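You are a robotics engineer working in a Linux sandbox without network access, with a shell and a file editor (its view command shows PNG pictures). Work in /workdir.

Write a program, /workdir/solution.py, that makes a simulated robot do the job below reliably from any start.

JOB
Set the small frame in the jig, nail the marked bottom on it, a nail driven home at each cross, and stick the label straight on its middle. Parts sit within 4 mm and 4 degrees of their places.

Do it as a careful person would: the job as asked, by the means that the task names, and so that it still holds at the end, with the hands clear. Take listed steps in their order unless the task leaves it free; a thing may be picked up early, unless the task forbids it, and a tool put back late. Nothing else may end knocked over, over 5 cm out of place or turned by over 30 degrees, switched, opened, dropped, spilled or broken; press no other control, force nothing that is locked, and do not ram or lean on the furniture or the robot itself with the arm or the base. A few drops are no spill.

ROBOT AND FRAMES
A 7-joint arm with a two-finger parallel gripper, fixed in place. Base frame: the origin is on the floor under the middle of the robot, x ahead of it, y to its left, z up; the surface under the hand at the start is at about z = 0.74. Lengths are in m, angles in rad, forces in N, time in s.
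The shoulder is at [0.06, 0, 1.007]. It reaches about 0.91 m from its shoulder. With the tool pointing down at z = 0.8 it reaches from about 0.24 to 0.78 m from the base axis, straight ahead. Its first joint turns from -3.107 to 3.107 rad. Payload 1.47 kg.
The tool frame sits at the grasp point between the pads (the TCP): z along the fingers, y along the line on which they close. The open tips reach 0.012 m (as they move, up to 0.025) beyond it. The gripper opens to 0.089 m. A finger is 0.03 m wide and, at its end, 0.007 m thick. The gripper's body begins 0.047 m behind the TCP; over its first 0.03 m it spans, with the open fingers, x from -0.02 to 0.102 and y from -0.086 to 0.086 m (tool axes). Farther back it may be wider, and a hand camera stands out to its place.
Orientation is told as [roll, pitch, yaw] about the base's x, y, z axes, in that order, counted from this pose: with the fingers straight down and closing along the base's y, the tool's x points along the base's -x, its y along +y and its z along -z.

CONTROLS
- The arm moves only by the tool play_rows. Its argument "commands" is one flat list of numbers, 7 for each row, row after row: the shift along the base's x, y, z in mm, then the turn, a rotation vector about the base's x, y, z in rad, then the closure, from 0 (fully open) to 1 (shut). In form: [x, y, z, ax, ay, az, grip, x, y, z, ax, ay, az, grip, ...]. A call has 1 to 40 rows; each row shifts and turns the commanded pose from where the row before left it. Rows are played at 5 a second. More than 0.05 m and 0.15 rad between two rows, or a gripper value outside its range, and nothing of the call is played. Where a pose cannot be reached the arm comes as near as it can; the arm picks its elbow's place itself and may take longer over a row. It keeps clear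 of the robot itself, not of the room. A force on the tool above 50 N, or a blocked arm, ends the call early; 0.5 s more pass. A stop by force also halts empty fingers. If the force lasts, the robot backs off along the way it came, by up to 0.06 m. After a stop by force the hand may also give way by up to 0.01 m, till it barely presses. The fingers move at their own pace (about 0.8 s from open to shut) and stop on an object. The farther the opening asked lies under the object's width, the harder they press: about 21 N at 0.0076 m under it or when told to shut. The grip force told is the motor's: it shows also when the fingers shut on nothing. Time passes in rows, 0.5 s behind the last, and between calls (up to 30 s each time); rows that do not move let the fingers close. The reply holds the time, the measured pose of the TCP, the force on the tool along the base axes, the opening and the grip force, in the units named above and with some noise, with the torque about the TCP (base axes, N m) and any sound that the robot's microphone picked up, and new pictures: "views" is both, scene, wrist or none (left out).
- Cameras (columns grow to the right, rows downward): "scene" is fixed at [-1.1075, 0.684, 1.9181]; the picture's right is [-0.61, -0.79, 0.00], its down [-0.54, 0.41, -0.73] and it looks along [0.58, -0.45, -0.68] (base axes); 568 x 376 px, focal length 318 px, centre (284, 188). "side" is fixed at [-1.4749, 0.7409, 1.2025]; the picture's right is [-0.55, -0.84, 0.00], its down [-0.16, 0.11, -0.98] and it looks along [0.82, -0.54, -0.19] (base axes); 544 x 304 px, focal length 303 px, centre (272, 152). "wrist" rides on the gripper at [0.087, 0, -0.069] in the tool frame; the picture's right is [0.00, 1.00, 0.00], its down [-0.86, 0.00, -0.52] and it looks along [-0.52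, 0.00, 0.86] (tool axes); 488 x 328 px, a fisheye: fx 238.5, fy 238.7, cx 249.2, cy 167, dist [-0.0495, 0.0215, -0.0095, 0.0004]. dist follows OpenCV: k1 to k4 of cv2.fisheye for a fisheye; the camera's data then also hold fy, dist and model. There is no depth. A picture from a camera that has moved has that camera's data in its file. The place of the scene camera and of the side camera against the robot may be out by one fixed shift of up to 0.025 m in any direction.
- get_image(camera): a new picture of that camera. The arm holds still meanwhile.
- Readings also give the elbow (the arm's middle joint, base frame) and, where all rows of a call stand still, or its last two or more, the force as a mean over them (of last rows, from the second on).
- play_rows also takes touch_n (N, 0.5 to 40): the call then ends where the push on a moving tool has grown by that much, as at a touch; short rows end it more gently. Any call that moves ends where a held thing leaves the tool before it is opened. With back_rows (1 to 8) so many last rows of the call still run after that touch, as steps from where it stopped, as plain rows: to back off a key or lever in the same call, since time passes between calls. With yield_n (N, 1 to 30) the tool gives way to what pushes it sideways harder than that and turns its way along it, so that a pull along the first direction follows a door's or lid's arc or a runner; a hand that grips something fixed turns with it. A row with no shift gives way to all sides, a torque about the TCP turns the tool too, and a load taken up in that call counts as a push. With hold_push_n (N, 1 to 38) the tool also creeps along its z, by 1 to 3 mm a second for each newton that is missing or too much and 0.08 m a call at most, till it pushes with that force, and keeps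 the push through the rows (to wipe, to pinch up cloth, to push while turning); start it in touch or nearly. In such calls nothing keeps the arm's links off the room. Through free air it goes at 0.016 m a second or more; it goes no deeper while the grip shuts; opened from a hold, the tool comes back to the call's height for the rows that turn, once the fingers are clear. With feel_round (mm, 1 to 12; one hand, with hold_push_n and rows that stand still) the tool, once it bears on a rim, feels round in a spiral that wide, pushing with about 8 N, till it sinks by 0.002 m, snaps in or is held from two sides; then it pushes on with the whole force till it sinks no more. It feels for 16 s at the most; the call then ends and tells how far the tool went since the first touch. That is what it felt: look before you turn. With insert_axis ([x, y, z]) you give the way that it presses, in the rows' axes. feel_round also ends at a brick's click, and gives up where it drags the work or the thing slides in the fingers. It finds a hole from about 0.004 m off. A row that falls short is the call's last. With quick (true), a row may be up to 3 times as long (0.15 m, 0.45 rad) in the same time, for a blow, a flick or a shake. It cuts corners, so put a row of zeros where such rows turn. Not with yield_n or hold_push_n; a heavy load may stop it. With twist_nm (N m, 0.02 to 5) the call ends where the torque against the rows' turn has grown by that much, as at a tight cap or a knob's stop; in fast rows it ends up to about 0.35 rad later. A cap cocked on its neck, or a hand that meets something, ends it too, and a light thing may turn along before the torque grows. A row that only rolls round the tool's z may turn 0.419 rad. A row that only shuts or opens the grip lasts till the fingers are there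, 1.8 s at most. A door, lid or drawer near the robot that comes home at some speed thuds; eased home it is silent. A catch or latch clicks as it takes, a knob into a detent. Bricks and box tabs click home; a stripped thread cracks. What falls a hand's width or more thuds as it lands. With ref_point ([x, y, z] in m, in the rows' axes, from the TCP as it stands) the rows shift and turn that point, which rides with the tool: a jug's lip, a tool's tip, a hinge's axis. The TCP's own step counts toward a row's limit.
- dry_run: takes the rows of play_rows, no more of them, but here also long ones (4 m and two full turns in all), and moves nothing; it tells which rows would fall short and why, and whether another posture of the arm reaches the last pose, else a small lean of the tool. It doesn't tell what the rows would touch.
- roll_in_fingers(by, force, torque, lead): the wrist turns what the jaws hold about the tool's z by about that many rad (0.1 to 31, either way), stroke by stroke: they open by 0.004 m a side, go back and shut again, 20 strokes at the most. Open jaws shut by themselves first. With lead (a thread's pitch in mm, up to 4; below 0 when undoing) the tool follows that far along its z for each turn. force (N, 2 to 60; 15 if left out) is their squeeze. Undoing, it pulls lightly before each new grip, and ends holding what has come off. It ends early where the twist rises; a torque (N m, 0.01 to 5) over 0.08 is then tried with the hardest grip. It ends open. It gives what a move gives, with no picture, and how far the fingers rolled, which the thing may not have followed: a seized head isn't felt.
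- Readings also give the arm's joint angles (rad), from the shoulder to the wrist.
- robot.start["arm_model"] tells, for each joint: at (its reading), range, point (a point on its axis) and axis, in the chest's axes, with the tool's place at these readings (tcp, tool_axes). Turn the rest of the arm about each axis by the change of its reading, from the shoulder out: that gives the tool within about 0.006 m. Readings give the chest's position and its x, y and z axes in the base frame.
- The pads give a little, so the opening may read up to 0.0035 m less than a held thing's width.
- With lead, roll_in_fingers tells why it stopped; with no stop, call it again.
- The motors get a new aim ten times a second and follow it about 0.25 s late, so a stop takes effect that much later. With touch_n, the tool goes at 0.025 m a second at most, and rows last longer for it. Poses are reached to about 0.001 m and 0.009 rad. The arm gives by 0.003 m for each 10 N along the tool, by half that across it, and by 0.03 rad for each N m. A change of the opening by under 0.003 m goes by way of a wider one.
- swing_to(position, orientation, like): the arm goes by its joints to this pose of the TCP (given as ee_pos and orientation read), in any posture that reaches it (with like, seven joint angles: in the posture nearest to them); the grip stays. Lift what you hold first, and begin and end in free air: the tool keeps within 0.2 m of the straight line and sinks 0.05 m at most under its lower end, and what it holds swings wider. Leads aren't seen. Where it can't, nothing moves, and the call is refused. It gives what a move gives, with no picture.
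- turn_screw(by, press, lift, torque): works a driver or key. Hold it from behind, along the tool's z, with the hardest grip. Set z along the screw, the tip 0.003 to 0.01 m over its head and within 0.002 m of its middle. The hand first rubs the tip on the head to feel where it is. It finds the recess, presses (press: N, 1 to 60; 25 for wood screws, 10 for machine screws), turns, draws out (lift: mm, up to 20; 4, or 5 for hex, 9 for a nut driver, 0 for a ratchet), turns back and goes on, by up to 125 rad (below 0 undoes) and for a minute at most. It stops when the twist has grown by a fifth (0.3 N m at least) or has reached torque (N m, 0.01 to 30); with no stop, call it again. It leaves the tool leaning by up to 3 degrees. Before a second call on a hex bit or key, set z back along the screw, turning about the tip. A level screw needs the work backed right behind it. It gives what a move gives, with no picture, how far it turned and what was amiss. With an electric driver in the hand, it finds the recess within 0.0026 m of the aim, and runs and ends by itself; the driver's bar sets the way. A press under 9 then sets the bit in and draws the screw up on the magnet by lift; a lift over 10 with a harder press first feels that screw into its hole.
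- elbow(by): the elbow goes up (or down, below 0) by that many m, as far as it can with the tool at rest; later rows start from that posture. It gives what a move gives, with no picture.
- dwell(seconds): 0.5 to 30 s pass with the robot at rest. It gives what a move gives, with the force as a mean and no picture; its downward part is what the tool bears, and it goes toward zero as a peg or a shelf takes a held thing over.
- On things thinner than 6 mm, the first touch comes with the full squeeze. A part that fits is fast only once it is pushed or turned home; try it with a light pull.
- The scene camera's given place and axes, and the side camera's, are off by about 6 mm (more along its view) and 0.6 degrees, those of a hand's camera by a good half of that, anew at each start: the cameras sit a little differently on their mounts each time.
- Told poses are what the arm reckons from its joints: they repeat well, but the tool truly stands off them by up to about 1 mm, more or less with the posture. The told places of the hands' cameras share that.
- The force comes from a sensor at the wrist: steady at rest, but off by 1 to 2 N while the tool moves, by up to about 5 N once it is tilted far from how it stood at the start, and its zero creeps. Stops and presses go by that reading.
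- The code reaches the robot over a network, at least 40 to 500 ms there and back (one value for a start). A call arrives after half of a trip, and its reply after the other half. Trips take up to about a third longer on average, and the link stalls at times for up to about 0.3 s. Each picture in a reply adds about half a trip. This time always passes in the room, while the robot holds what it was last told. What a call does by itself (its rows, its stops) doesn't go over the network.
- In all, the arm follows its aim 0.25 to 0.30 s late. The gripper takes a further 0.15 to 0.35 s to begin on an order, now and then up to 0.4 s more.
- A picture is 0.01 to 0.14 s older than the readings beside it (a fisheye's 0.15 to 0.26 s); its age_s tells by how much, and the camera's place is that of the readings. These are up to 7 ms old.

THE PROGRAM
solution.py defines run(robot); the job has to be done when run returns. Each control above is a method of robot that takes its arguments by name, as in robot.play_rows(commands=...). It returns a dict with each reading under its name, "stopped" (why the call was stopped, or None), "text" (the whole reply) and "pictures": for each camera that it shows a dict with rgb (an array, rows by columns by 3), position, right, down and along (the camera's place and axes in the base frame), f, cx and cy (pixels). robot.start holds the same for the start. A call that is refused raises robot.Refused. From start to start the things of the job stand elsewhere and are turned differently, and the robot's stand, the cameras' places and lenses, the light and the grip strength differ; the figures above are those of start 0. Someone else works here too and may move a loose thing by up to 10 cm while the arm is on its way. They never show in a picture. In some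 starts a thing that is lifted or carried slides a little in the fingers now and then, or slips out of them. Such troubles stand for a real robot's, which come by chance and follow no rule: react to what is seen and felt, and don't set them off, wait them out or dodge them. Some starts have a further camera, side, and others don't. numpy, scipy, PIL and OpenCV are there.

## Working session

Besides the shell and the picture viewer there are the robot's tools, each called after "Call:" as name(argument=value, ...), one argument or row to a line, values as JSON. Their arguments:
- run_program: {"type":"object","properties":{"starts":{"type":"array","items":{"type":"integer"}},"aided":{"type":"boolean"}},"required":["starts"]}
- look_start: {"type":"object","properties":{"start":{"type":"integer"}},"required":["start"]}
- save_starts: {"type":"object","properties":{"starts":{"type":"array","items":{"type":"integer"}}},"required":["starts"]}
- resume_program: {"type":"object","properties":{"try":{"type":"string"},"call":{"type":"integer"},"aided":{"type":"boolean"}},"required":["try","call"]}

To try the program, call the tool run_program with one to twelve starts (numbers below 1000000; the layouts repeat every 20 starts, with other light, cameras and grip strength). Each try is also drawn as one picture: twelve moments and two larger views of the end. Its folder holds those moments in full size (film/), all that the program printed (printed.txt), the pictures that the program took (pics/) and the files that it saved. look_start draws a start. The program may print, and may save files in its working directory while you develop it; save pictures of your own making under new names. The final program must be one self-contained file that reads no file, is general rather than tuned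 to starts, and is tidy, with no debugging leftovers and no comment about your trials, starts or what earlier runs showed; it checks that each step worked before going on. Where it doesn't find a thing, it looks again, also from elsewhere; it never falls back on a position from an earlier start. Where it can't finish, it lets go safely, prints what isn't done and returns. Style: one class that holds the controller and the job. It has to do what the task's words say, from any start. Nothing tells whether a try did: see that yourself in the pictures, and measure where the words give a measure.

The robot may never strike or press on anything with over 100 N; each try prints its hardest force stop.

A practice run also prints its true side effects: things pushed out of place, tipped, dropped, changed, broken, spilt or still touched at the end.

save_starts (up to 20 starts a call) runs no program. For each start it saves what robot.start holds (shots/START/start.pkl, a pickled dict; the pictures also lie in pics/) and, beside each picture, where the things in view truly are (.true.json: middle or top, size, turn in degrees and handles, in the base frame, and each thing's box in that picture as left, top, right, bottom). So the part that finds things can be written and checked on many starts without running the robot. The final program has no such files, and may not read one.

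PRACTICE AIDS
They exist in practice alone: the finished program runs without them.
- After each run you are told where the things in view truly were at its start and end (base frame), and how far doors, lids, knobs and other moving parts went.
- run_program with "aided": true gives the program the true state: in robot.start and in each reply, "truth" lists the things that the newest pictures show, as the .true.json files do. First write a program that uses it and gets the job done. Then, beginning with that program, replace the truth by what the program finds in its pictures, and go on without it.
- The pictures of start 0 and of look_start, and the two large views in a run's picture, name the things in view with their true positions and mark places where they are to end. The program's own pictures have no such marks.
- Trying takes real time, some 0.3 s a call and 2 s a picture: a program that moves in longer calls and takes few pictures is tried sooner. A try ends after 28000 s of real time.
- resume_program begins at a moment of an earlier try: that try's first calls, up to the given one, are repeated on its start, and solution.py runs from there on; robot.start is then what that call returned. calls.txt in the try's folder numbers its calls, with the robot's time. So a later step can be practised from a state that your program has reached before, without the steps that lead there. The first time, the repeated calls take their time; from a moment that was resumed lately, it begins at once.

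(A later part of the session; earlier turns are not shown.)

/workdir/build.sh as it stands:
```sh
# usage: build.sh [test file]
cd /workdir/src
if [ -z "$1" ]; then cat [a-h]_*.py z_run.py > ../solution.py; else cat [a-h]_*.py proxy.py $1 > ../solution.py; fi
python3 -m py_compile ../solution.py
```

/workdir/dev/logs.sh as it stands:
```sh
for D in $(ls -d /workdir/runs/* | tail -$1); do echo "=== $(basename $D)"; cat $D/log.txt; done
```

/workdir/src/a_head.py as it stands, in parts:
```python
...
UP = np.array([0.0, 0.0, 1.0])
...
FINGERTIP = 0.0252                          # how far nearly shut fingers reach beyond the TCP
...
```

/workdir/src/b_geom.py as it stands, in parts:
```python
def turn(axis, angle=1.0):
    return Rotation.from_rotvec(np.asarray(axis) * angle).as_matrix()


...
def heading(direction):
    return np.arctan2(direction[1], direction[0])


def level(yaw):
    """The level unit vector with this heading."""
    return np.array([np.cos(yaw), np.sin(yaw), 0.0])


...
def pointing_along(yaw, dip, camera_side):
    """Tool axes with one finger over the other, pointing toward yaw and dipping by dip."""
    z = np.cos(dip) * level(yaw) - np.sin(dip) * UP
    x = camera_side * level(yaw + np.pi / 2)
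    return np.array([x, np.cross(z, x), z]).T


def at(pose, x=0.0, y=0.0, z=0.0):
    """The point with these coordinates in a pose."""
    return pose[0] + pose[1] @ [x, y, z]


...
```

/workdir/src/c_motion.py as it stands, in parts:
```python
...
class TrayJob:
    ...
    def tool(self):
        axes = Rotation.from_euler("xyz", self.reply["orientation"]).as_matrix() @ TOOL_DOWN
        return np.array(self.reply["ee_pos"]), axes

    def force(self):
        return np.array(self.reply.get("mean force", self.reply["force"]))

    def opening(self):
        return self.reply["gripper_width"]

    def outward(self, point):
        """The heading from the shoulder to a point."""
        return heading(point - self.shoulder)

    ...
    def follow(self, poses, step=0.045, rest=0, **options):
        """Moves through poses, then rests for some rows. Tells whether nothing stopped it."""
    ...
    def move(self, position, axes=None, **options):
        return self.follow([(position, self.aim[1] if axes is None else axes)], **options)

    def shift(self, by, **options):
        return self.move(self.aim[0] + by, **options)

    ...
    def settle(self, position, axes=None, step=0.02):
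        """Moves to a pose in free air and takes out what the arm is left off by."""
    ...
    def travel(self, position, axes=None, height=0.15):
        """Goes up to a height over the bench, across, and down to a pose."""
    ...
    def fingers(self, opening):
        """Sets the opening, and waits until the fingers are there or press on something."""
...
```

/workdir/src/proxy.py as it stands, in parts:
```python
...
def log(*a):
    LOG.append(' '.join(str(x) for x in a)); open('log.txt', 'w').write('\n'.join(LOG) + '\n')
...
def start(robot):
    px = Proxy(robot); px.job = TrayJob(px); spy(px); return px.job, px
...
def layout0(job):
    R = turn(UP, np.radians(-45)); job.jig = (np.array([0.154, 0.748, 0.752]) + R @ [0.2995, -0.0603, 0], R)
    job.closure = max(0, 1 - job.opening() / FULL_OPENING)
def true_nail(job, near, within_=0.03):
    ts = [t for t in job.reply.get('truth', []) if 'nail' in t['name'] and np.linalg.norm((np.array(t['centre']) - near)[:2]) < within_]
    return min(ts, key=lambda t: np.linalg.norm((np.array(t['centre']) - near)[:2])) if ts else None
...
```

```bash
cd /workdir; bash dev/logs.sh 1 | grep RES | cut -c5-130
```

```text
--- th0.12 hr0.35
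hover tip(-1.6,-0.4,13.8) th0.12 F(0.0,0.1,-0.0) w3.1 g17.3 n t6 z[0.807, 0.833] 
0 tip(-2.0,0.3,11.5) th0.12 F(0.0,0.1,-0.2) w3.1 g16.6 n t6 z[0.804, 0.831] 
1 tip(-1.5,0.2,10.9) th0.12 F(-1.0,0.1,2.0) w3.1 g16.8 n t5 z[0.804, 0.83] 
2 tip(-1.6,0.2,10.8) th0.11 F(-0.8,0.4,4.6) w3.1 g17.1 n t6 z[0.804, 0.83] 
3 tip(-1.4,0.1,10.7) th0.11 F(-1.2,0.6,6.9) w3.1 g16.7 n t5 z[0.804, 0.83] 
4 tip(-1.1,-0.3,9.6) th0.11 F(-2.1,-0.0,8.1) w3.1 g16.7 n t5 z[0.804, 0.83] 
5 tip(-0.9,-0.4,7.7) th0.11 F(-2.3,-0.3,8.3) w3.1 g17.5 n t5 z[0.804, 0.83] 
6 tip(-0.7,0.4,5.7) th0.11 F(-2.1,-0.2,8.5) w3.1 g17.0 n t5 z[0.804, 0.83] 
7 tip(-0.3,-0.1,3.8) th0.11 F(-2.3,0.0,8.3) w3.1 g17.1 n t6 z[0.804, 0.83] 
8 tip(-0.6,-0.7,1.4) th0.11 F(-0.9,-0.0,8.2) w2.7 g16.9 n t7 z[0.803, 0.83] 
9 tip(-0.1,-0.5,0.6) th0.11 F(-2.2,-0.4,9.2) w2.7 g16.5 n t6 z[0.804, 0.83] 
10 tip(-0.1,-0.5,0.5) th0.11 F(-0.8,-1.0,12.2) w2.7 g16.2 n t6 z[0.804, 0.83] 
landed tip(-0.1,-0.5,0.5) th0.11 F(-0.8,-1.0,12.2) w2.7 g16.2 n t6 z[0.804, 0.83] 
press tip(-0.7,-0.5,0.3) th0.11 F(5.5,0.7,22.3) w3.1 g16.5 n t7 z[0.804, 0.83] 
press tip(-1.6,-0.7,0.2) th0.10 F(9.6,1.0,31.6) w3.9 g17.4 n t8 z[0.804, 0.83] 
press tip(-2.2,-0.6,-0.1) th0.10 F(14.9,2.6,41.5) w4.7 g17.5 n t8 z[0.804, 0.83] 
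eased tip(-0.6,-0.3,0.5) th0.11 F(-0.4,-1.5,11.2) w2.7 g16.7 n t7 z[0.804, 0.831] 
open tip(-0.7,-0.2,1.9) th0.11 F(0.7,0.0,2.8) w19.9 g0.1 n t25 z[0.803, 0.829] 
up tip(2.8,1.2,32.2) th0.12 F(0.1,0.0,0.0) w19.9 g0.1 n t88 z[0.802, 0.808] 
--- th0.2 hr0.35
hover tip(-2.6,-0.4,13.3) th0.20 F(0.2,-0.0,0.0) w3.1 g17.0 n t11 z[0.806, 0.832] 
0 tip(-1.6,0.7,11.6) th0.20 F(0.1,-0.2,0.4) w3.1 g16.6 n t11 z[0.804, 0.83] 
1 tip(-2.6,0.1,11.1) th0.20 F(-0.2,0.7,2.7) w3.1 g17.3 n t13 z[0.804, 0.83] 
2 tip(-2.6,0.1,11.0) th0.20 F(-0.8,0.4,5.5) w3.1 g16.3 n t12 z[0.803, 0.83] 
3 tip(-1.9,-0.5,10.9) th0.19 F(-1.4,0.3,7.1) w3.1 g17.0 n t12 z[0.803, 0.83] 
4 tip(-1.9,-0.5,9.7) th0.19 F(-1.1,-0.4,8.5) w3.1 g17.0 n t12 z[0.803, 0.83] 
5 tip(-1.6,-0.8,7.8) th0.19 F(-0.5,-0.2,8.8) w3.1 g16.7 n t12 z[0.803, 0.83] 
6 tip(-1.6,-0.5,7.4) th0.19 F(-0.4,-0.9,11.0) w3.1 g17.1 n t13 z[0.803, 0.83] 
7 tip(-0.3,0.9,3.5) th0.20 F(-0.9,0.0,8.4) w3.1 g16.9 n t12 z[0.803, 0.83] 
8 tip(-0.1,0.6,2.5) th0.19 F(0.1,0.4,10.2) w2.7 g17.0 n t12 z[0.803, 0.83] 
9 tip(-0.2,0.3,1.1) th0.19 F(0.7,0.7,11.2) w2.7 g17.2 n t12 z[0.804, 0.83] 
10 tip(-0.2,0.3,1.1) th0.19 F(1.9,1.2,13.6) w2.7 g16.9 n t12 z[0.804, 0.83] 
landed tip(-0.2,0.3,1.1) th0.19 F(1.8,1.2,13.6) w2.7 g16.9 n t12 z[0.804, 0.83] 
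press tip(-1.0,0.2,0.8) th0.19 F(6.6,2.5,24.6) w3.5 g17.1 n t12 z[0.803, 0.83] 
press tip(-1.9,0.2,0.3) th0.19 F(12.0,3.3,34.8) w4.3 g17.4 n t13 z[0.803, 0.83] 
press tip(-3.1,0.4,-0.7) th0.19 F(15.9,2.9,42.6) w6.6 g18.6 n t14 z[0.803, 0.83] 
eased tip(-0.6,0.4,0.8) th0.19 F(1.5,1.4,14.0) w3.1 g17.0 n t11 z[0.805, 0.831] 
open tip(-1.4,-0.1,2.3) th0.19 F(0.4,-0.0,2.9) w19.9 g0.0 n t26 z[0.803, 0.828] 
up tip(3.4,0.3,31.9) th0.20 F(0.0,-0.1,-0.1) w19.9 g0.0 n t90 z[0.802, 0.807] 
--- th0.2 hr0.0
hover tip(-2.6,0.1,13.4) th0.20 F(0.1,-0.2,0.1) w3.1 g17.2 n t10 z[0.806, 0.832] 
0 tip(-1.4,0.1,11.6) th0.20 F(0.0,-0.0,0.5) w3.1 g16.8 n t10 z[0.804, 0.83] 
1 tip(-2.2,0.0,11.3) th0.20 F(-0.2,0.1,2.7) w3.1 g16.8 n t12 z[0.804, 0.83] 
2 tip(-2.4,-0.0,11.2) th0.19 F(-0.1,-0.4,5.1) w3.1 g16.6 n t13 z[0.803, 0.83] 
3 tip(-2.5,0.0,11.1) th0.19 F(-0.4,-0.0,7.6) w3.1 g17.3 n t13 z[0.803, 0.83] 
4 tip(-2.2,0.1,11.0) th0.19 F(-1.2,-0.2,8.6) w3.1 g17.4 n t12 z[0.803, 0.83] 
5 tip(-1.5,0.0,8.3) th0.19 F(-0.7,-0.3,8.6) w3.1 g17.4 n t12 z[0.803, 0.83] 
6 tip(-0.8,0.2,5.8) th0.19 F(-0.8,-0.1,8.6) w3.1 g17.5 n t12 z[0.803, 0.83] 
7 tip(-0.6,-0.5,3.8) th0.19 F(0.3,-0.2,8.8) w3.1 g16.5 n t12 z[0.803, 0.83] 
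8 tip(-0.0,-0.9,1.8) th0.19 F(0.4,-0.6,8.6) w2.7 g16.6 n t12 z[0.803, 0.83] 
9 tip(0.1,-0.8,1.3) th0.19 F(0.8,-0.5,10.0) w2.7 g16.9 n t12 z[0.803, 0.83] 
10 tip(0.0,-0.6,1.2) th0.19 F(2.1,-1.0,13.4) w2.7 g16.8 n t12 z[0.803, 0.83] 
landed tip(0.0,-0.6,1.2) th0.19 F(2.1,-1.0,13.4) w2.7 g16.3 n t12 z[0.803, 0.83] 
press tip(-0.1,-0.7,1.0) th0.19 F(4.7,0.6,22.1) w2.7 g16.8 n t12 z[0.803, 0.83] 
press tip(-0.2,-0.7,0.9) th0.18 F(4.5,0.5,29.8) w3.1 g17.2 n t11 z[0.803, 0.83] 
press tip(-1.2,-0.7,0.4) th0.17 F(4.0,0.3,36.4) w3.5 g17.1 n t11 z[0.803, 0.83] 
eased tip(-0.3,-0.8,1.1) th0.19 F(2.7,-0.7,13.8) w3.1 g16.7 n t11 z[0.804, 0.831] 
open tip(-0.2,-1.1,2.5) th0.19 F(0.7,-0.5,2.6) w19.9 g0.0 n t27 z[0.803, 0.828] 
up tip(2.1,2.5,31.6) th0.20 F(0.1,0.1,0.1) w19.9 g0.1 n t88 z[0.802, 0.808] 
--- th0.3 hr0.2
hover tip(-3.9,-0.7,13.0) th0.30 F(0.0,-0.0,-0.2) w3.1 g16.6 n t16 z[0.805, 0.831] 
0 tip(-2.8,0.7,11.4) th0.30 F(-0.1,-0.2,0.2) w3.1 g16.7 n t16 z[0.803, 0.83] 
1 tip(-3.6,0.0,10.9) th0.30 F(-0.8,0.6,2.8) w3.1 g17.2 n t18 z[0.803, 0.829] 
2 tip(-3.7,-0.0,10.7) th0.29 F(-1.3,0.4,5.4) w3.1 g16.9 n t18 z[0.803, 0.829] 
3 tip(-2.3,-0.8,10.6) th0.29 F(-2.2,-0.4,7.8) w3.1 g17.0 n t16 z[0.803, 0.829] 
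4 tip(-2.4,-0.1,9.0) th0.29 F(-1.6,-0.1,8.2) w3.1 g16.9 n t18 z[0.803, 0.829] 
5 tip(-2.0,0.0,7.4) th0.29 F(-1.3,-0.3,8.6) w3.1 g16.8 n t18 z[0.803, 0.829] 
6 tip(-1.4,0.0,5.3) th0.29 F(-0.7,-0.3,8.5) w3.1 g17.2 n t18 z[0.802, 0.828] 
7 tip(-0.3,0.1,2.6) th0.29 F(-0.3,-0.4,8.2) w3.1 g17.5 n t18 z[0.802, 0.828] 
8 tip(-0.2,-0.1,1.9) th0.30 F(1.1,0.1,10.9) w3.1 g16.6 n t18 z[0.802, 0.828] 
9 tip(-0.2,-0.0,1.8) th0.30 F(2.9,0.7,15.0) w3.1 g16.9 n t18 z[0.802, 0.828] 
landed tip(-0.2,-0.0,1.8) th0.30 F(3.0,0.8,15.3) w3.1 g16.6 n t18 z[0.802, 0.828] 
press tip(-0.4,-0.1,1.7) th0.30 F(6.2,2.3,25.6) w3.1 g16.7 n t18 z[0.802, 0.828] 
press tip(-1.9,-0.1,0.7) th0.29 F(7.5,2.3,34.5) w4.3 g17.3 n t18 z[0.803, 0.829] 
press tip(-2.6,-0.2,0.2) th0.29 F(9.7,3.7,44.7) w5.9 g18.0 n t19 z[0.803, 0.829] 
eased tip(-0.6,0.1,1.7) th0.29 F(0.2,1.5,13.0) w3.1 g16.5 n t17 z[0.804, 0.831] 
open tip(-0.6,-0.3,2.8) th0.29 F(0.6,-0.4,2.4) w19.9 g0.1 n t31 z[0.803, 0.827] 
up tip(2.8,-0.3,32.5) th0.30 F(0.2,0.0,-0.2) w19.9 g0.0 n t88 z[0.802, 0.808] 
```

```bash
cd /workdir; grep -H RES runs/05[5-8]*/log.txt | cut -c1-900; sed -n '/def run/,$p' runs/058_start260/solution.py
```

```text
runs/058_start260/log.txt:RES 0  11.5:-0.1 12.0:0.6 12.1:2.1 12.1:3.7 12.1:4.5 12.2:5.8 12.3:6.9 12.4:8.1 12.4:8.1 12.4:8.1 13.2:8.3 13.2:8.3 14.1:8.3 14.4:8.0 14.6:8.1 14.6:8.1 15.5:8.3 15.6:8.0 15.6:7.9 15.6:7.9 16.2:8.4 16.2:8.5 16.3:8.5 17.5:8.4 17.5:8.4 17.7:8.2 17.7:8.2 18.8:8.5 18.8:8.6 19.0:8.3 19.2:8.5 19.2:8.2 19.9:8.8 19.9:8.9 19.9:8.9 21.1:8.4 21.2:8.5 21.2:8.4 21.2:8.4 22.4:9.0 22.4:9.1 22.4:9.1 23.7:8.3 23.7:9.9 23.7:10.9 23.7:11.2 23.7:11.2 23.7:12.7 23.7:12.7 23.7:12.7 23.5:13.9 23.5:12.9 23.5:12.9 23.5:12.3 23.5:13.8 23.5:13.2 23.5:12.9 23.5:14.4 [0.804, 0.83] g16.9
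runs/058_start260/log.txt:RES 0  14.3:0.1 15.4:0.1 15.5:1.8 15.6:4.0 15.7:4.7 15.8:6.1 15.8:7.6 15.8:7.6 15.8:7.5 15.8:7.4 15.8:7.3 16.0:7.2 16.0:7.8 16.1:7.7 16.1:7.6 16.1:7.8 16.1:7.8 16.1:7.7 16.9:8.1 16.9:7.9 16.9:7.9 17.2:7.2 17.2:7.2 17.2:8.4 17.2:8.2 17.2:8.1 17.2:8.0 17.2:8.0 17.8:7.1 17.8:7.8 17.8:7.8 17.9:7.8 18.8:7.0 18.7:8.0 18.7:7.9 18.7:7.8 19.8:8.0 19.9:7.8 19.9:7.8 20.0:7.9 20.0:7.8 20.0:7.8 20.0:7.8 20.0:7.7 20.0:7.6 20.9:7.1 21.0:8.4 21.5:7.5 21.5:7.1 21.5:7.0 21.5:6.9 22.0:7.5 22.1:7.4 22.9:7.5 23.0:7.3 22.8:7.4 23.6:7.5 23.7:6.3 23.7:7.8 23.7:7.9 23.7:7.9 23.7:7.9 23.7:7.9 23.7:7.9 23.7:6.8 23.7:8.4 23.7:8.4 23.7:8.4 23.7:10.0 23.7:10.0 23.7:10.0 23.7:10.1 23.7:10.1 23.7:10.0 23.7:9.2 23.7:9.1 23.7:9.1 23.7:9.2 23.7:10.6 23.7:10.7 23.7:10.7 23.7:10.7 23.7:10.7 23.7:10.7 23.7:11.8 23.7:11.8 23.7:11.7 23.7:11.7 23.7:12.5 23.7:12.5 23.7:12.5 23.7:12.5 23.7:12.6 23.7:12.6
runs/058_start260/log.txt:RES 0.3  9.4:-0.3 10.5:-0.3 11.5:-0.3 12.5:-0.4 12.9:0.7 13.3:1.7 14.3:2.6 15.2:2.7 15.6:3.1 17.8:2.9 18.8:3.0 19.6:2.9 20.0:3.4 20.0:4.9 20.0:6.5 20.0:7.7 20.0:8.0 20.0:8.1 20.0:8.3 20.0:8.6 20.0:8.6 20.0:8.6 20.0:10.0 20.1:10.0 20.1:10.0 20.1:9.2 20.1:10.6 20.1:10.6 20.1:10.6 20.1:12.0 20.1:12.0 20.1:12.0 20.1:12.7 20.1:12.7 20.1:12.7 20.1:12.8 20.1:14.1 [0.804, 0.83] g5.9
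def run(robot):
    job, px = start(robot); layout0(job); J = job.jig; out = []
    for n, ((i, j), pitch, dz) in enumerate([((0, 1), 0, 0.0003), ((1, 1), 0, 0.00015), ((-1, 1), 0.3, 0.0003)]):
        L = 0.012
        N = at(J, 0.2453 + 0.042 * i, -0.025 + 0.02 * j, 0.0346)
        C = at(J, 0.082 * i, 0.0015 + 0.0545 * j, 0.052 + 0.0256)
        R = pointing_down(job.outward(N), pitch); job.fingers(0.012); d = FINGERTIP - L + 0.004 * pitch / 0.3
        job.travel(N - R[:, 2] * d + UP * 0.025, R, height=0.1); job.settle(N - R[:, 2] * d, R); job.fingers(0)
        job.shift(UP * 0.015, step=0.01)
        R = pointing_down(job.outward(C), pitch); P = C - R[:, 2] * d
        job.travel(P + UP * 0.01, R, height=0.12); job.settle(P + UP * 0.002)
        xy = job.tool()[0]; s = ''
        for k in range(130):
            e = (xy - job.tool()[0]) * [1, 1, 0]; F = job.force()[2]
            job.shift(0.7 * e - UP * (dz if F > 7 else 0.001), rest=2)
            Lh = (C[2] - (job.tool()[0] + R[:, 2] * FINGERTIP)[2]) / np.cos(pitch)
            s += f" {Lh*1e3:.1f}:{job.force()[2]:.1f}"
            if Lh > 0.024 - 0.012 * pitch or job.force()[2] > 14: break
        job.follow([], rest=2, views='wrist')
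        out.append(f"RES {pitch} {s} {true_nail(job, C)['foot_top_z']} g{job.reply['finger_force']}")
        job.fingers(0.02); job.aim = job.tool(); job.shift(UP * 0.04)
    for o in out: log(o)
```

```bash
cd /workdir; cat > src/t_lean.py <<'E'
CASES = [(0.12, 0.3, 0.15, 0.0), (0.2, 0.25, 0.2, 0.1), (0.2, 0.25, 0.15, 0.15), (0.2, 0.3, 0.0, 0.0)]
def run(robot):
    job, px = start(robot); layout0(job); J = job.jig; out = []
    e = -J[1][:, 1]; yaw = heading(e); u = J[1][:, 0]
    for n, ((i, j), (th, hr, pit, pit0)) in enumerate(zip([(0, -1), (1, -1), (-1, -1), (0, 1), (1, 1), (-1, 1)], CASES)):
        L = 0.013; out.append(f"RES --- th{th} hr{hr} pit{pit} {pit0}")
        N = at(J, 0.2453 + 0.042 * i, -0.025 + 0.02 * j, 0.0346)
        C = at(J, 0.082 * i, 0.0023 + 0.0545 * j - 0.002 * j, 0.052)
        rad = level(job.outward(C))
        R = pointing_along(yaw, np.pi / 2, -1) @ turn([0, 1, 0], pit0); job.fingers(0.012); P = N - R[:, 2] * (FINGERTIP - L)
        job.travel(P + UP * 0.025, R, height=0.1); job.settle(P); job.fingers(0)
        job.shift(UP * 0.015, step=0.005); z0 = R.T @ -UP; tip0 = np.array([0, 0, FINGERTIP - L]) + 0.0256 * z0
        R = pointing_along(yaw, np.pi / 2 - th, -1) @ turn([0, 1, 0], pit); z = R @ z0
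        P = C - R @ tip0
        job.travel(P + UP * 0.01, R, height=0.12); job.settle(P + UP * 0.002)
        def show(tag, pic=True):
            if pic: job.follow([], rest=2, views='wrist')
            t = true_nail(job, C); T = job.tool(); tip = at(T, 0, 0, FINGERTIP) - C; F = job.force()
            out.append(f"RES {tag} tip({tip@e*1e3:.1f},{tip@u*1e3:.1f},{tip[2]*1e3:.1f}) th{np.arcsin(T[1][:,2]@e):.2f},{np.arcsin(T[1][:,2]@u):.2f} F({F@e:.1f},{F@u:.1f},{F[2]:.1f}) w{job.opening()*1e3:.1f} "
                       + (f"n({(np.array(t['centre'])-C)@e*1e3:.1f},{(np.array(t['centre'])-C)@u*1e3:.1f}) t{t['tilt']} z{t['foot_top_z']}" if t else '') + ' ' + (job.reply['stopped'] or '')[:40])
        show('hover')
        for k in range(14):
            T = job.tool(); d = C - at(T, *tip0); err = d - z * (d @ z)
            job.shift(0.7 * err + z * 0.002 - rad * 0.0005 * (0 < job.force()[2] < 7), rest=2)
            if job.force()[2] > 11.5: break
        show('landed')
        by = -UP * 0.015 - rad * 0.0042 - e * 0.02 * hr
        job.shift(by, step=0.008); show('press')
        low = np.sign(-job.aim[1][2, 0]); corner = np.array([0.015 * low, 0, FINGERTIP])
        for k in range(4 if pit else 0):
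            c = at(job.aim, *corner); Rn = job.aim[1] @ turn([0, 1, 0], -pit / 4)
            job.move(c - Rn @ corner, Rn); show('rock')
            if true_nail(job, C)['foot_top_z'][0] < 0.8025: break
        job.shift(-by, step=0.004); show('eased')
        job.fingers(0.02); show('open'); job.aim = job.tool(); job.shift(UP * 0.04); show('up')
    for o in out: log(o)
E
bash build.sh t_lean.py
```

```text
(no output)
```

Call:
resume_program(
  try="026_start260",
  call=48,
  aided=true,
)

```text
start 260: the program ran to its end; ended at 255 s after 148 calls; force stops 0; side effects: none; picture: runs/066_start260/film.png
truly, at the start (base frame, m): small frame middle [0.034, 0.636, 0.763], turned -62.0 degrees; marked bottom middle [0.154, 0.748, 0.788], turned -45.0 degrees; paper label middle [0.655, 0.373, 0.816], turned -27.0 degrees; peen hammer middle [0.436, 0.17, 0.788], turned -45.0 degrees
truly, at the end (base frame, m): small frame middle [0.324, 0.495, 0.775], turned -45.0 degrees; marked bottom middle [0.325, 0.495, 0.801], turned -45.0 degrees; wire nail middle [0.295, 0.449, 0.805], turned 48.0 degrees; paper label middle [0.655, 0.373, 0.816], turned -27.0 degrees; leaflet middle [0.48, 0.782, 0.873], turned -48.0 degrees; peen hammer middle [0.436, 0.17, 0.788], turned -45.0 degrees; label feeder middle [0.679, 0.42, 0.777], turned -27.0 degrees
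```

```bash
cd /workdir; bash dev/logs.sh 1 | grep RES | cut -c5-130
```

```text
--- th0.12 hr0.3 pit0.15 0.0
hover tip(-2.4,1.2,14.8) th0.12,-0.15 F(0.1,-0.0,-0.2) w3.1 n(-2.3,2.4) t10 z[0.808, 0.835] 
landed tip(-0.5,0.2,2.6) th0.11,-0.15 F(-0.4,2.3,12.0) w3.1 n(-0.9,2.4) t12 z[0.803, 0.83] 
press tip(-2.4,0.1,1.8) th0.10,-0.14 F(11.4,2.9,37.5) w4.3 n(-2.3,2.4) t13 z[0.803, 0.83] 
rock tip(-2.5,0.2,1.2) th0.10,-0.10 F(12.3,3.1,37.1) w4.7 n(-3.0,1.7) t11 z[0.803, 0.83] 
rock tip(-2.9,-0.1,0.5) th0.11,-0.07 F(11.9,3.6,37.4) w4.7 n(-3.0,1.7) t10 z[0.803, 0.83] 
rock tip(-2.8,0.2,-0.2) th0.10,-0.03 F(12.0,3.8,37.0) w4.7 n(-3.0,0.3) t9 z[0.803, 0.83] 
rock tip(-2.9,0.2,-0.3) th0.10,-0.00 F(12.7,4.5,38.3) w5.1 n(-3.0,0.3) t8 z[0.804, 0.83] 
eased tip(-0.8,0.0,0.6) th0.10,-0.00 F(-2.3,2.0,9.6) w2.7 n(-1.6,0.3) t7 z[0.805, 0.831] 
open tip(-0.4,0.0,1.7) th0.10,-0.00 F(0.8,-0.3,2.5) w19.9 n(-5.1,2.4) t24 z[0.803, 0.829] 
up tip(3.6,-1.2,32.6) th0.12,0.00 F(0.1,0.0,0.0) w19.9 n(2.6,11.6) t88 z[0.803, 0.808] 
--- th0.2 hr0.25 pit0.2 0.1
hover tip(-3.2,0.9,14.5) th0.20,-0.20 F(0.3,-0.1,0.1) w3.1 n(-3.0,3.2) t12 z[0.805, 0.832] 
landed tip(-0.6,-0.9,3.9) th0.19,-0.20 F(2.6,1.6,15.5) w3.1 n(-1.6,1.8) t14 z[0.803, 0.83] 
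press tip(-2.8,-1.0,2.4) th0.18,-0.19 F(12.5,1.0,41.2) w5.1 n(-3.0,1.8) t15 z[0.803, 0.83] 
rock tip(-3.2,-1.2,1.4) th0.18,-0.14 F(11.9,1.5,39.8) w5.5 n(-3.7,1.0) t13 z[0.803, 0.83] 
rock tip(-3.2,-1.1,0.6) th0.18,-0.08 F(12.2,1.5,40.0) w5.9 n(-4.4,0.3) t13 z[0.803, 0.83] 
rock tip(-3.1,-1.3,0.0) th0.18,-0.03 F(11.2,1.9,39.5) w5.9 n(-3.7,-0.4) t14 z[0.803, 0.83] 
rock tip(-3.4,-1.2,-0.3) th0.18,-0.00 F(9.6,3.3,39.1) w6.2 n(-4.4,-1.1) t14 z[0.803, 0.83] 
eased tip(-0.9,-1.2,1.0) th0.18,-0.00 F(-0.3,2.4,13.2) w2.7 n(-3.0,-1.1) t12 z[0.805, 0.831] 
open tip(-2.0,-2.1,2.0) th0.18,-0.00 F(0.6,-0.3,2.5) w19.9  
up tip(3.6,-2.4,32.4) th0.20,-0.00 F(0.1,-0.0,0.0) w19.9  
--- th0.2 hr0.25 pit0.15 0.15
hover tip(-2.6,-2.6,15.0) th0.20,-0.15 F(0.0,-0.0,0.1) w3.1 n(-2.3,-0.4) t10 z[0.806, 0.832] 
landed tip(-0.7,-2.2,3.2) th0.19,-0.16 F(-0.3,-0.7,14.4) w3.1 n(-1.6,0.3) t12 z[0.802, 0.828] 
press tip(-2.6,-2.2,2.2) th0.19,-0.15 F(10.4,1.6,39.2) w4.3 n(-3.0,0.3) t13 z[0.803, 0.83] 
rock tip(-2.6,-2.4,1.6) th0.18,-0.11 F(9.8,2.1,38.2) w4.3 n(-3.7,-0.4) t13 z[0.803, 0.83] 
rock tip(-2.3,-2.4,1.1) th0.19,-0.07 F(10.1,1.4,39.1) w4.3 n(-3.7,-0.4) t14 z[0.803, 0.83] 
rock tip(-2.4,-2.4,0.1) th0.18,-0.04 F(10.6,1.9,38.9) w4.7 n(-3.7,-1.8) t15 z[0.803, 0.83] 
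rock tip(-2.6,-2.5,0.1) th0.19,-0.01 F(9.0,3.3,38.4) w4.7 n(-3.7,-1.8) t17 z[0.803, 0.83] 
eased tip(-0.5,-2.4,0.9) th0.19,-0.00 F(-1.6,-0.7,13.0) w2.7 n(-2.3,-1.8) t15 z[0.804, 0.831] 
open tip(-1.2,-2.7,1.9) th0.19,-0.00 F(0.6,-0.3,2.5) w19.9 n(20.3,-16.0) t88 z[0.751, 0.756] 
up tip(3.7,-0.6,31.0) th0.20,-0.00 F(-0.1,-0.1,-0.1) w19.9 n(20.3,-16.0) t88 z[0.751, 0.756] 
--- th0.2 hr0.3 pit0.0 0.0
hover tip(-2.3,0.2,14.2) th0.20,-0.00 F(0.2,-0.1,-0.1) w3.1 n(-2.7,1.7) t10 z[0.805, 0.832] 
landed tip(0.0,0.3,1.0) th0.19,-0.00 F(0.8,-0.1,12.9) w2.7 n(-2.0,1.0) t11 z[0.803, 0.83] 
press tip(-2.0,0.2,0.1) th0.18,-0.00 F(12.7,2.4,35.8) w4.7 n(-3.4,1.0) t13 z[0.804, 0.83] 
eased tip(-0.2,0.3,0.9) th0.19,-0.00 F(1.2,0.1,13.4) w2.7 n(-2.0,1.0) t11 z[0.804, 0.831] 
open tip(-0.2,0.2,1.7) th0.19,-0.00 F(0.9,-0.2,1.4) w19.5 n(-6.2,1.0) t28 z[0.803, 0.828] 
up tip(3.4,0.7,30.8) th0.20,-0.01 F(0.3,-0.1,-0.1) w19.9  
```

```bash
cd /workdir; grep -v RES runs/066*/log.txt | awk '{print $1,$3,$4,$5,$6,$7,$8}' | sed -n '1,150p' | awk '{split($4,a,/[(,)]/); if (a[4]>3 && a[4]<20) print}' | cut -c1-90
```

```text
22 t108 T(4.0,-47.0,831.4) F(2.3,0.4,12.0) w3.1 g17 n(2.4,-49.3,817.0)t12z0.803
34 t120 T(0.0,-46.8,829.7) F(2.0,2.3,9.6) w2.7 g17 n(0.3,-48.6,818.0)t7z0.805
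60 t152 T(85.9,-44.8,832.2) F(1.6,-2.6,15.5) w3.1 g17 n(83.8,-48.6,817.0)t14z0.803
72 t164 T(80.9,-44.7,829.8) F(2.4,0.3,13.2) w2.7 g17 n(80.9,-47.2,818.0)t12z0.805
99 t198 T(-80.3,-44.8,831.6) F(-0.7,0.3,14.4) w3.1 g16 n(-81.7,-48.6,815.0)t12z0.802
111 t210 T(-84.3,-44.9,829.7) F(-0.7,1.6,13.0) w2.7 g17 n(-83.8,-47.9,817.0)t15z0.804
139 t245 T(0.5,59.5,829.8) F(-0.1,-0.8,12.9) w2.7 g17 n(1.0,56.8,817.0)t11z0.803
143 t250 T(0.4,59.7,829.7) F(0.1,-1.2,13.4) w2.7 g17 n(1.0,56.8,818.0)t11z0.804
```

```bash
cd /workdir; grep -v RES runs/066*/log.txt | sed -n '12,22p;51,60p;88,100p;128,139p' | sed 's/ run//' | cut -c1-100
```

```text
12  t96 T(5.9,-45.7,841.6) F(0.0,-0.1,-0.2) w3.1 g17 n(3.1,-48.6,819.0)t10z0.806
13  t98 T(4.8,-46.0,839.0) F(0.1,0.1,-0.2) w3.1 g17 n(2.4,-47.9,817.0)t10z0.804
14  t99 T(4.8,-45.3,838.8) F(0.3,0.1,2.6) w3.1 g17 n(2.4,-47.9,817.0)t11z0.803
15  t100 T(5.8,-46.0,838.5) F(0.1,0.7,4.0) w3.1 g17 n(3.1,-48.6,817.0)t12z0.803
16  t101 T(5.9,-46.0,838.3) F(1.3,0.9,7.2) w3.1 g17 n(3.1,-48.6,817.0)t13z0.803
17  t102 T(5.9,-45.7,836.6) F(1.7,0.9,8.3) w3.1 g18 n(3.1,-48.6,816.0)t14z0.803
18  t103 T(4.7,-46.6,835.3) F(1.6,1.2,8.3) w3.1 g17 n(2.4,-49.3,817.0)t12z0.803
19  t104 T(4.4,-46.9,833.4) F(1.6,1.7,8.0) w3.1 g17 n(2.4,-49.3,817.0)t12z0.803
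20  t106 T(4.1,-47.0,831.5) F(1.4,1.4,8.9) w3.1 g16 n(2.4,-49.3,817.0)t12z0.803
21  t107 T(4.1,-47.0,831.4) F(2.3,0.4,12.1) w3.1 g17 n(2.4,-49.3,817.0)t12z0.803
22 show t108 T(4.0,-47.0,831.4) F(2.3,0.4,12.0) w3.1 g17 n(2.4,-49.3,817.0)t12z0.803
51  t142 T(86.8,-42.7,840.7) F(0.2,0.8,3.1) w3.1 g17 n(84.5,-47.9,817.0)t13z0.803
52  t143 T(86.8,-42.4,840.5) F(0.3,1.2,5.9) w3.1 g17 n(83.8,-47.2,817.0)t14z0.803
53  t144 T(87.6,-42.8,839.5) F(0.6,1.4,7.8) w3.1 g17 n(84.5,-47.9,816.0)t15z0.803
54  t146 T(87.3,-43.5,838.9) F(1.2,1.7,8.4) w3.1 g17 n(84.5,-47.9,816.0)t14z0.803
55  t147 T(87.0,-44.2,836.4) F(1.2,1.5,8.4) w3.1 g17 n(83.8,-48.6,816.0)t14z0.803
56  t148 T(85.7,-44.2,834.8) F(1.2,0.2,8.4) w3.1 g17 n(83.8,-48.6,816.0)t13z0.803
57  t149 T(86.1,-44.8,832.7) F(0.6,0.6,8.5) w3.1 g17 n(83.8,-48.6,816.0)t14z0.803
58  t150 T(85.9,-44.8,832.3) F(1.3,-0.4,11.0) w3.1 g17 n(83.8,-48.6,817.0)t14z0.803
59  t151 T(85.9,-44.8,832.2) F(1.6,-2.5,15.4) w3.1 g17 n(83.8,-48.6,817.0)t14z0.803
60 show t152 T(85.9,-44.8,832.2) F(1.6,-2.6,15.5) w3.1 g17 n(83.8,-48.6,817.0)t14z0.803
88  t185 T(-79.4,-42.7,841.5) F(-0.2,0.1,0.0) w3.1 g17 n(-81.7,-47.2,817.0)t10z0.804
89  t186 T(-79.4,-42.9,841.1) F(0.0,0.7,2.6) w3.1 g17 n(-81.0,-47.9,817.0)t10z0.804
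90  t187 T(-80.5,-42.7,840.7) F(0.1,1.0,4.5) w3.1 g17 n(-81.7,-47.2,817.0)t11z0.803
91  t189 T(-80.7,-42.8,840.4) F(-0.2,1.5,7.1) w3.1 g17 n(-81.7,-47.2,817.0)t12z0.803
92  t190 T(-80.6,-42.9,839.2) F(-0.5,1.7,8.5) w3.1 g18 n(-81.7,-47.2,816.0)t12z0.803
93  t191 T(-80.0,-43.4,837.5) F(-0.4,1.4,8.6) w3.1 g17 n(-81.0,-47.9,817.0)t12z0.803
94  t192 T(-79.5,-43.7,835.5) F(-0.3,1.1,9.2) w3.1 g17 n(-81.0,-47.9,816.0)t12z0.803
95  t193 T(-80.2,-44.7,833.3) F(-0.5,1.4,8.5) w3.1 g17 n(-81.7,-48.6,817.0)t12z0.803
96  t194 T(-80.2,-44.8,833.2) F(-0.2,1.0,10.2) w3.1 g16 n(-81.7,-48.6,816.0)t12z0.803
97  t196 T(-80.3,-44.6,831.7) F(-0.0,0.0,11.5) w3.1 g17 n(-81.7,-48.6,815.0)t12z0.802
98  t197 T(-80.2,-44.7,831.7) F(-0.7,0.2,14.5) w3.1 g17 n(-81.7,-48.6,815.0)t12z0.802
99 show t198 T(-80.3,-44.8,831.6) F(-0.7,0.3,14.4) w3.1 g16 n(-81.7,-48.6,815.0)t12z0.802
100  t199 T(-80.5,-43.1,830.7) F(1.8,-11.0,39.1) w4.3 g17 n(-81.7,-47.2,817.0)t13z0.803
128  t233 T(0.0,62.4,840.8) F(0.0,0.5,2.5) w3.1 g17 n(1.7,57.5,817.0)t11z0.804
129  t234 T(0.1,61.8,840.8) F(-0.5,0.7,4.7) w3.1 g17 n(1.0,56.8,817.0)t10z0.804
130  t235 T(0.2,62.2,840.6) F(-0.1,1.1,6.5) w3.1 g17 n(1.7,57.5,817.0)t11z0.803
131  t236 T(1.0,61.3,840.6) F(0.1,1.9,7.9) w3.1 g17 n(1.7,57.5,817.0)t10z0.803
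132  t237 T(0.7,61.4,838.2) F(0.0,1.5,8.3) w3.1 g16 n(1.7,57.5,817.0)t10z0.803
133  t238 T(-0.4,60.4,836.1) F(-0.2,2.0,7.8) w3.1 g16 n(1.0,56.8,817.0)t10z0.803
134  t240 T(0.3,60.3,834.3) F(-0.2,1.5,8.1) w3.1 g16 n(1.0,56.8,817.0)t11z0.803
135  t241 T(-0.4,59.9,831.9) F(-0.1,0.8,8.2) w3.1 g17 n(1.0,56.8,817.0)t11z0.803
136  t242 T(-0.1,59.7,831.4) F(-0.3,0.8,9.4) w2.7 g16 n(1.0,56.8,817.0)t11z0.803
137  t243 T(0.5,59.5,829.9) F(-0.3,0.3,10.2) w2.7 g17 n(1.0,56.8,817.0)t11z0.803
138  t244 T(0.5,59.5,829.8) F(-0.1,-0.8,12.8) w2.7 g17 n(1.0,56.8,817.0)t11z0.803
139 show t245 T(0.5,59.5,829.8) F(-0.1,-0.8,12.9) w2.7 g17 n(1.0,56.8,817.0)t11z0.803
```

```bash
cd /workdir; cat > src/t_seam.py <<'E'
CASES = [(0, 0, 0.012), (0, 0, 0.012), (0, 0.15, 0.012), (0.2, 0, 0.012), (0.2, 0.15, 0.0), (0.0, 0.15, 0.0)]
def run(robot):
    job, px = start(robot); layout0(job); J = job.jig; out = []
    e = -J[1][:, 1]; yaw = heading(e); u = J[1][:, 0]
    for n, ((i, j), (th, pit, dither)) in enumerate(zip([(0, -1), (1, -1), (-1, -1), (0, 1), (1, 1), (-1, 1)], CASES)):
        L = 0.013; s = f"RES th{th} pit{pit} d{dither}: "
        N = at(J, 0.2453 + 0.042 * i, -0.025 + 0.02 * j, 0.0346)
        C = at(J, 0.082 * i, 0.0012 + 0.054 * j, 0.052)
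        rad = level(job.outward(C))
        R = pointing_along(yaw, np.pi / 2, -1) @ turn([0, 1, 0], pit); job.fingers(0.012); P = N - R[:, 2] * (FINGERTIP - L)
        job.travel(P + UP * 0.025, R, height=0.1); job.settle(P); job.fingers(0)
        job.shift(UP * 0.015, step=0.005); z0 = R.T @ -UP; tip0 = np.array([0, 0, FINGERTIP - L]) + 0.0256 * z0
        R = pointing_along(yaw, np.pi / 2 - th, -1) @ turn([0, 1, 0], pit); z = R @ z0
        P = C - R @ tip0
        job.travel(P + UP * 0.01, R, height=0.12); job.settle(P + UP * 0.002)
        def depth(): return L + (at(job.tool(), *tip0) - C) @ z
        def error(): d = C - at(job.tool(), *tip0); return d - z * (d @ z)
        for k in range(14):
            job.shift(0.7 * error() + z * 0.002 - rad * 0.0005 * (0 < job.force()[2] < 7), rest=2)
            if depth() > 0.0155: break
        for k in range(22):
            p, A = job.aim; c = at(job.aim, 0, 0, FINGERTIP); by = 0.5 * error() + z * 0.0005
            job.follow([(p + by * (m + 1) / 4, turn(z, dither * (1 - m % 2)) @ A) for m in range(4)])
            s += f" {depth()*1e3:.1f}:{job.force()[2]:.1f}"
            if depth() > 0.0235 or job.force()[2] > 13.5: break
        job.follow([], rest=2, views='wrist'); t = true_nail(job, C)
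        out.append(s + (f" t{t['tilt']} {t['foot_top_z']}" if t else ''))
        job.aim = job.tool(); job.fingers(0.02); job.shift(UP * 0.04)
    for o in out: log(o)
E
bash build.sh t_seam.py
```

```text
(no output)
```

Call:
resume_program(
  try="026_start260",
  call=48,
  aided=true,
)

```text
start 260: the program ran to its end; ended at 384 s after 223 calls; force stops 0; side effects: none; picture: runs/067_start260/film.png
truly, at the start (base frame, m): small frame middle [0.034, 0.636, 0.763], turned -62.0 degrees; marked bottom middle [0.154, 0.748, 0.788], turned -45.0 degrees; paper label middle [0.655, 0.373, 0.816], turned -27.0 degrees; peen hammer middle [0.436, 0.17, 0.788], turned -45.0 degrees
truly, at the end (base frame, m): small frame middle [0.324, 0.495, 0.775], turned -45.0 degrees; marked bottom middle [0.324, 0.492, 0.801], turned -44.0 degrees; wire nail middle [0.315, 0.585, 0.805], turned -113.0 degrees; paper label middle [0.655, 0.373, 0.816], turned -27.0 degrees; leaflet middle [0.48, 0.782, 0.873], turned -48.0 degrees; peen hammer middle [0.436, 0.17, 0.788], turned -45.0 degrees; label feeder middle [0.679, 0.42, 0.777], turned -27.0 degrees
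```

```bash
cd /workdir; bash dev/logs.sh 1 | grep RES | cut -c5-330
```

```text
th0 pit0 d0.012:  16.7:8.0 16.9:8.1 16.9:8.1 17.3:8.5 18.3:7.8 18.5:8.1 18.5:7.2 19.3:8.2 19.3:8.3 20.2:8.4 20.3:8.3 20.3:8.4 21.4:8.7 21.4:8.6 22.3:8.4 22.4:8.3 22.4:8.1 23.7:8.4 t1 [0.804, 0.83]
th0 pit0 d0.012:  17.8:8.9 17.8:8.8 18.2:10.0 19.4:8.6 20.0:8.2 20.0:7.0 20.7:8.5 21.5:8.4 21.5:8.4 22.2:8.6 22.4:8.2 23.1:8.7 23.1:8.1 24.3:8.1 t3 [0.804, 0.83]
th0 pit0.15 d0.012:  18.0:7.9 19.0:8.6 19.0:7.8 19.6:8.7 19.6:8.4 19.6:8.7 19.8:8.9 19.8:9.1 21.4:8.9 21.4:8.6 22.2:8.4 22.2:8.2 22.8:7.8 23.3:8.9 23.3:9.1 23.5:10.1 23.5:10.0 23.5:11.8 23.5:12.7 23.7:12.8 t1 [0.804, 0.83]
th0.2 pit0 d0.012:  16.9:-0.2 18.2:-0.1 18.4:-0.3 19.4:-0.1 18.9:-0.2 19.2:-0.2 20.4:0.0 20.3:-0.1 20.8:0.0 21.9:-0.4 21.5:-0.3 21.5:-0.3 22.7:-0.2 22.5:-0.2 23.6:-0.1
th0.2 pit0.15 d0.0:  16.6:8.0 17.6:9.2 17.7:8.9 17.7:9.1 18.4:9.3 18.5:9.2 18.6:9.1 19.4:10.0 19.5:9.9 19.7:10.7 19.9:10.6 19.9:10.8 20.5:10.3 21.2:10.4 21.6:9.9 22.3:9.9 22.4:10.4 22.4:10.3 22.5:11.4 22.6:10.7 22.6:12.7 22.6:11.9 t12 [0.8, 0.827]
th0.0 pit0.15 d0.0:  16.8:8.1 17.1:8.3 17.5:8.1 17.7:8.6 17.7:8.4 19.1:8.4 19.1:8.5 19.1:8.0 19.1:8.2 19.9:9.4 19.9:9.6 19.9:9.8 19.9:9.9 22.2:8.8 22.2:8.8 22.2:8.9 23.2:9.1 23.2:9.0 23.2:9.0 23.4:11.0 23.4:11.1 23.4:12.7 t1 [0.804, 0.83]
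```

```bash
cd /workdir; grep -v RES runs/067*/log.txt | sed 's/ run//' | awk 'NR>88 && NR<106' | cut -c1-130
```

```text
89  t200 T(-80.2,-53.0,835.1) F(-0.2,0.1,8.7) w3.1 g17
90  t202 T(-80.2,-53.0,835.1) F(-0.3,-0.0,8.4) w3.1 g17
91  t203 T(-80.2,-53.0,835.1) F(-0.4,0.2,8.7) w3.1 g17
92  t204 T(-80.4,-53.2,834.9) F(-0.0,0.7,8.9) w3.1 g17
93  t206 T(-80.4,-53.2,834.9) F(0.1,0.9,9.1) w3.1 g17
94  t207 T(-80.2,-52.9,833.3) F(-0.8,0.2,8.9) w3.1 g17
95  t209 T(-80.2,-52.9,833.3) F(-0.4,-0.1,8.6) w3.1 g17
96  t210 T(-80.8,-52.9,832.5) F(-0.4,-0.1,8.4) w3.1 g16
97  t211 T(-80.7,-53.0,832.5) F(-0.9,0.5,8.2) w3.1 g17
98  t213 T(-79.7,-53.0,831.9) F(-1.1,0.4,7.8) w2.7 g17
99  t214 T(-79.5,-53.0,831.4) F(-0.4,-0.2,8.9) w2.7 g17
100  t216 T(-79.5,-53.0,831.4) F(-0.6,-0.1,9.1) w2.7 g17
101  t217 T(-79.5,-53.0,831.2) F(0.6,-0.9,10.1) w2.7 g16
102  t218 T(-79.5,-53.0,831.2) F(0.4,-1.0,10.0) w2.7 g17
103  t220 T(-79.6,-53.0,831.2) F(1.1,-1.8,11.8) w2.7 g17
104  t221 T(-79.8,-52.6,831.2) F(2.5,-3.7,12.7) w2.7 g17
105  t222 T(-79.9,-52.5,831.0) F(2.2,-3.6,12.8) w2.7 g17
```

```bash
cd /workdir; grep -v RES runs/067*/log.txt | sed 's/ run//' | awk 'NR>106 && NR<122' | cut -c1-150; grep -n "" runs/067*/calls.txt | sed -n '113,118p' | cut -c1-200
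```

```text
107  t225 T(-79.6,-53.0,831.7) F(-0.2,-0.5,1.2) w19.5 g0 HEARD thud
108  t226 T(-79.5,-52.9,831.7) F(-0.3,-1.0,1.6) w19.5 g0
109  t227 T(-80.4,-54.5,863.3) F(0.1,0.0,-0.1) w19.9 g0
110  t228 T(-80.6,-54.7,863.6) F(-0.0,-0.1,-0.1) w12.1 g0
111  t229 T(-80.5,-54.6,863.6) F(-0.1,-0.1,-0.1) w12.1 g0
112  t232 T(245.8,-4.7,823.7) F(-0.1,0.0,-0.4) w12.1 g0
113  t234 T(245.2,-4.1,798.5) F(0.0,0.0,-0.2) w12.1 g0
114  t235 T(245.2,-4.1,798.6) F(-0.1,-0.1,-0.1) w3.1 g18
115  t236 T(245.2,-4.1,798.6) F(-0.1,-0.1,-0.1) w3.1 g17
116  t237 T(245.0,-4.4,813.8) F(0.1,-0.4,-0.1) w3.1 g17
117  t239 T(118.3,33.4,861.1) F(-0.3,0.6,-1.0) w0.0 g16 q[ 0.71  0.52  0.18  1.63 -0.09  1.1  -1.43] stopped in row 7: the held thing left the tool; t
118  t242 T(-3.1,60.7,842.4) F(-0.1,-0.0,-0.1) w0.0 g16
119  t243 T(-0.1,62.4,843.3) F(-0.2,-0.1,-0.3) w0.0 g16
120  t244 T(-0.0,60.7,840.9) F(-0.2,-0.2,-0.1) w0.0 g16
121  t245 T(-0.3,58.9,839.9) F(-0.1,-0.1,-0.2) w0.0 g16
113:113 168.3 s play_rows
114:114 169.7 s play_rows
115:115 170.6 s play_rows
116:116 172.9 s play_rows
117:117 173.9 s play_rows
118:118 174.6 s play_rows
```

```bash
cd /workdir; cat > src/t_seam0.py <<'E'
def run(robot):
    job, px = start(robot); layout0(job); J = job.jig; out = []
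    for n, ((i, j), (th, pit, hr, step)) in enumerate(zip([(0, -1), (1, -1), (-1, -1), (0, 1), (1, 1), (-1, 1)], CASES)):
        e = -J[1][:, 1]; yaw = heading(e); u = J[1][:, 0]
        L = 0.013 - 0.012 * max(0, abs(pit) - 0.15); s = f"RES th{th} pit{pit} hr{hr}: "
        N = at(J, 0.2453 + 0.042 * i, -0.025 + 0.02 * j, 0.0346)
        C = at(J, 0.082 * i, 0.0012 + 0.054 * j, 0.052)
        rad = level(job.outward(C))
        R = pointing_along(yaw, np.pi / 2, -1) @ turn([0, 1, 0], pit); job.fingers(0.012); P = N - R[:, 2] * (FINGERTIP - L)
        job.travel(P + UP * 0.025, R, height=0.1); job.settle(P); job.fingers(0); g = job.reply['finger_force']
        job.shift(UP * 0.015, step=0.005); z0 = R.T @ -UP; tip0 = np.array([0, 0, FINGERTIP - L]) + 0.0256 * z0
        R = pointing_along(yaw, np.pi / 2 - th, -1) @ turn([0, 1, 0], pit); z = R @ z0
        P = C - R @ tip0
        if not job.travel(P + UP * 0.01, R, height=0.12): out.append(s + 'lost'); continue
        job.settle(P + UP * 0.002)
        def depth(): return L + (at(job.tool(), *tip0) - C) @ z
        def error():
            d = C - at(job.tool(), *tip0); d = d - z * (d @ z); F = job.force()
            if hr is not None and F[2] > 4: d = d - e * (d @ e) - e * (hr * F[2] - F @ e) / 1500
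            return d
        for k in range(14):
            job.shift(0.7 * error() + z * 0.002 - rad * 0.0005 * (0 < job.force()[2] < 7), rest=2)
            if depth() > 0.0145: break
        last = ''
        for k in range(30):
            job.shift(0.5 * error() + z * step, rest=2); F = job.force()
            if f"{depth()*1e3:.1f}" != last or F[2] > Fl + 0.5: s += f" {depth()*1e3:.1f}:{F[2]:.1f}"
            last = f"{depth()*1e3:.1f}"; Fl = F[2]
            if depth() > 0.022 or job.force()[2] > 13.5: break
        job.follow([], rest=2, views='wrist'); t = true_nail(job, C)
        out.append(s + (f" H{F@e:.1f} t{t['tilt']} {t['foot_top_z']} g{g:.0f}" if t else ''))
        job.aim = job.tool(); job.fingers(0.02); job.shift(UP * 0.04)
    for o in out: log(o)
E
seam(){ (echo "CASES = $1"; cat src/t_seam0.py) > src/t_seam.py; bash build.sh t_seam.py; }; declare -f seam > dev/seam.sh
seam "[(0.2,0.15,None,5e-4),(0.1,0.15,None,5e-4),(0.2,0,None,5e-4),(0.1,0.15,0.25,5e-4),(0,0.3,None,5e-4),(0.2,0.15,0.25,5e-4)]"
```

```text
(no output)
```

Call:
resume_program(
  try="026_start260",
  call=48,
  aided=true,
)

```text
start 260: the program ran to its end; ended at 356 s after 221 calls; force stops 0; side effects: none; picture: runs/068_start260/film.png
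truly, at the start (base frame, m): small frame middle [0.034, 0.636, 0.763], turned -62.0 degrees; marked bottom middle [0.154, 0.748, 0.788], turned -45.0 degrees; paper label middle [0.655, 0.373, 0.816], turned -27.0 degrees; peen hammer middle [0.436, 0.17, 0.788], turned -45.0 degrees
truly, at the end (base frame, m): small frame middle [0.324, 0.495, 0.775], turned -45.0 degrees; marked bottom middle [0.323, 0.494, 0.801], turned -46.0 degrees; wire nail middle [0.307, 0.593, 0.813], turned -45.0 degrees; wire nail middle [0.364, 0.531, 0.815], turned -43.0 degrees; paper label middle [0.655, 0.373, 0.816], turned -27.0 degrees; leaflet middle [0.48, 0.782, 0.873], turned -48.0 degrees; peen hammer middle [0.436, 0.17, 0.788], turned -45.0 degrees; label feeder middle [0.679, 0.42, 0.777], turned -27.0 degrees
```

```bash
cd /workdir; bash dev/logs.sh 1 | grep RES | cut -c5-330
```

```text
th0.2 pit0.15 hrNone:  15.4:8.0 15.7:8.0 16.3:8.2 16.9:8.4 17.1:8.3 17.7:8.2 18.0:8.8 19.5:8.8 19.6:9.5 20.2:10.2 20.7:10.8 21.0:11.3 21.7:11.0 21.9:10.8 22.6:11.9 H-0.2 t12 [0.802, 0.829] g17
th0.1 pit0.15 hrNone:  15.9:8.8 16.5:8.7 17.0:8.6 17.5:8.6 18.3:8.4 18.7:8.6 19.1:8.6 19.5:8.7 19.9:9.0 21.3:8.6 21.7:8.8 22.2:8.9 H-0.8 t5 [0.803, 0.83] g18
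th0.2 pit0 hrNone:  16.0:8.3 16.4:8.3 18.0:8.3 18.3:10.1 19.3:8.8 20.4:8.8 20.5:8.7 21.1:8.7 21.8:9.3 22.5:9.3 H0.6 t13 [0.803, 0.83] g17
th0.1 pit0.15 hr0.25:  15.0:8.1 15.3:8.7 15.9:9.0 16.1:9.1 16.4:9.6 18.0:9.5 18.9:8.3 19.0:8.7 19.5:9.3 19.5:9.8 19.9:10.4 20.3:11.0 20.2:10.8 21.6:10.2 21.7:9.3 21.9:9.9 22.0:11.5 H3.6 t7 [0.802, 0.828] g17
th0 pit0.3 hrNone:  16.0:10.3 16.1:11.0 17.4:10.5 17.6:10.0 18.9:10.1 19.0:9.9 19.1:10.1 21.3:9.1 21.4:10.7 21.7:12.0 21.7:14.2 H1.7 t1 [0.804, 0.83] g17
th0.2 pit0.15 hr0.25:  15.7:8.6 16.7:9.2 16.6:9.1 16.7:10.1 16.6:10.0 17.8:9.8 17.9:8.9 18.1:10.7 18.2:10.6 18.5:10.3 18.6:10.2 18.7:10.0 18.8:9.9 19.0:10.9 20.7:10.5 20.8:10.4 20.9:9.2 21.3:10.2 21.1:10.1 21.4:10.9 21.9:10.6 22.0:10.4 H2.4 t13 [0.8, 0.826] g16
```

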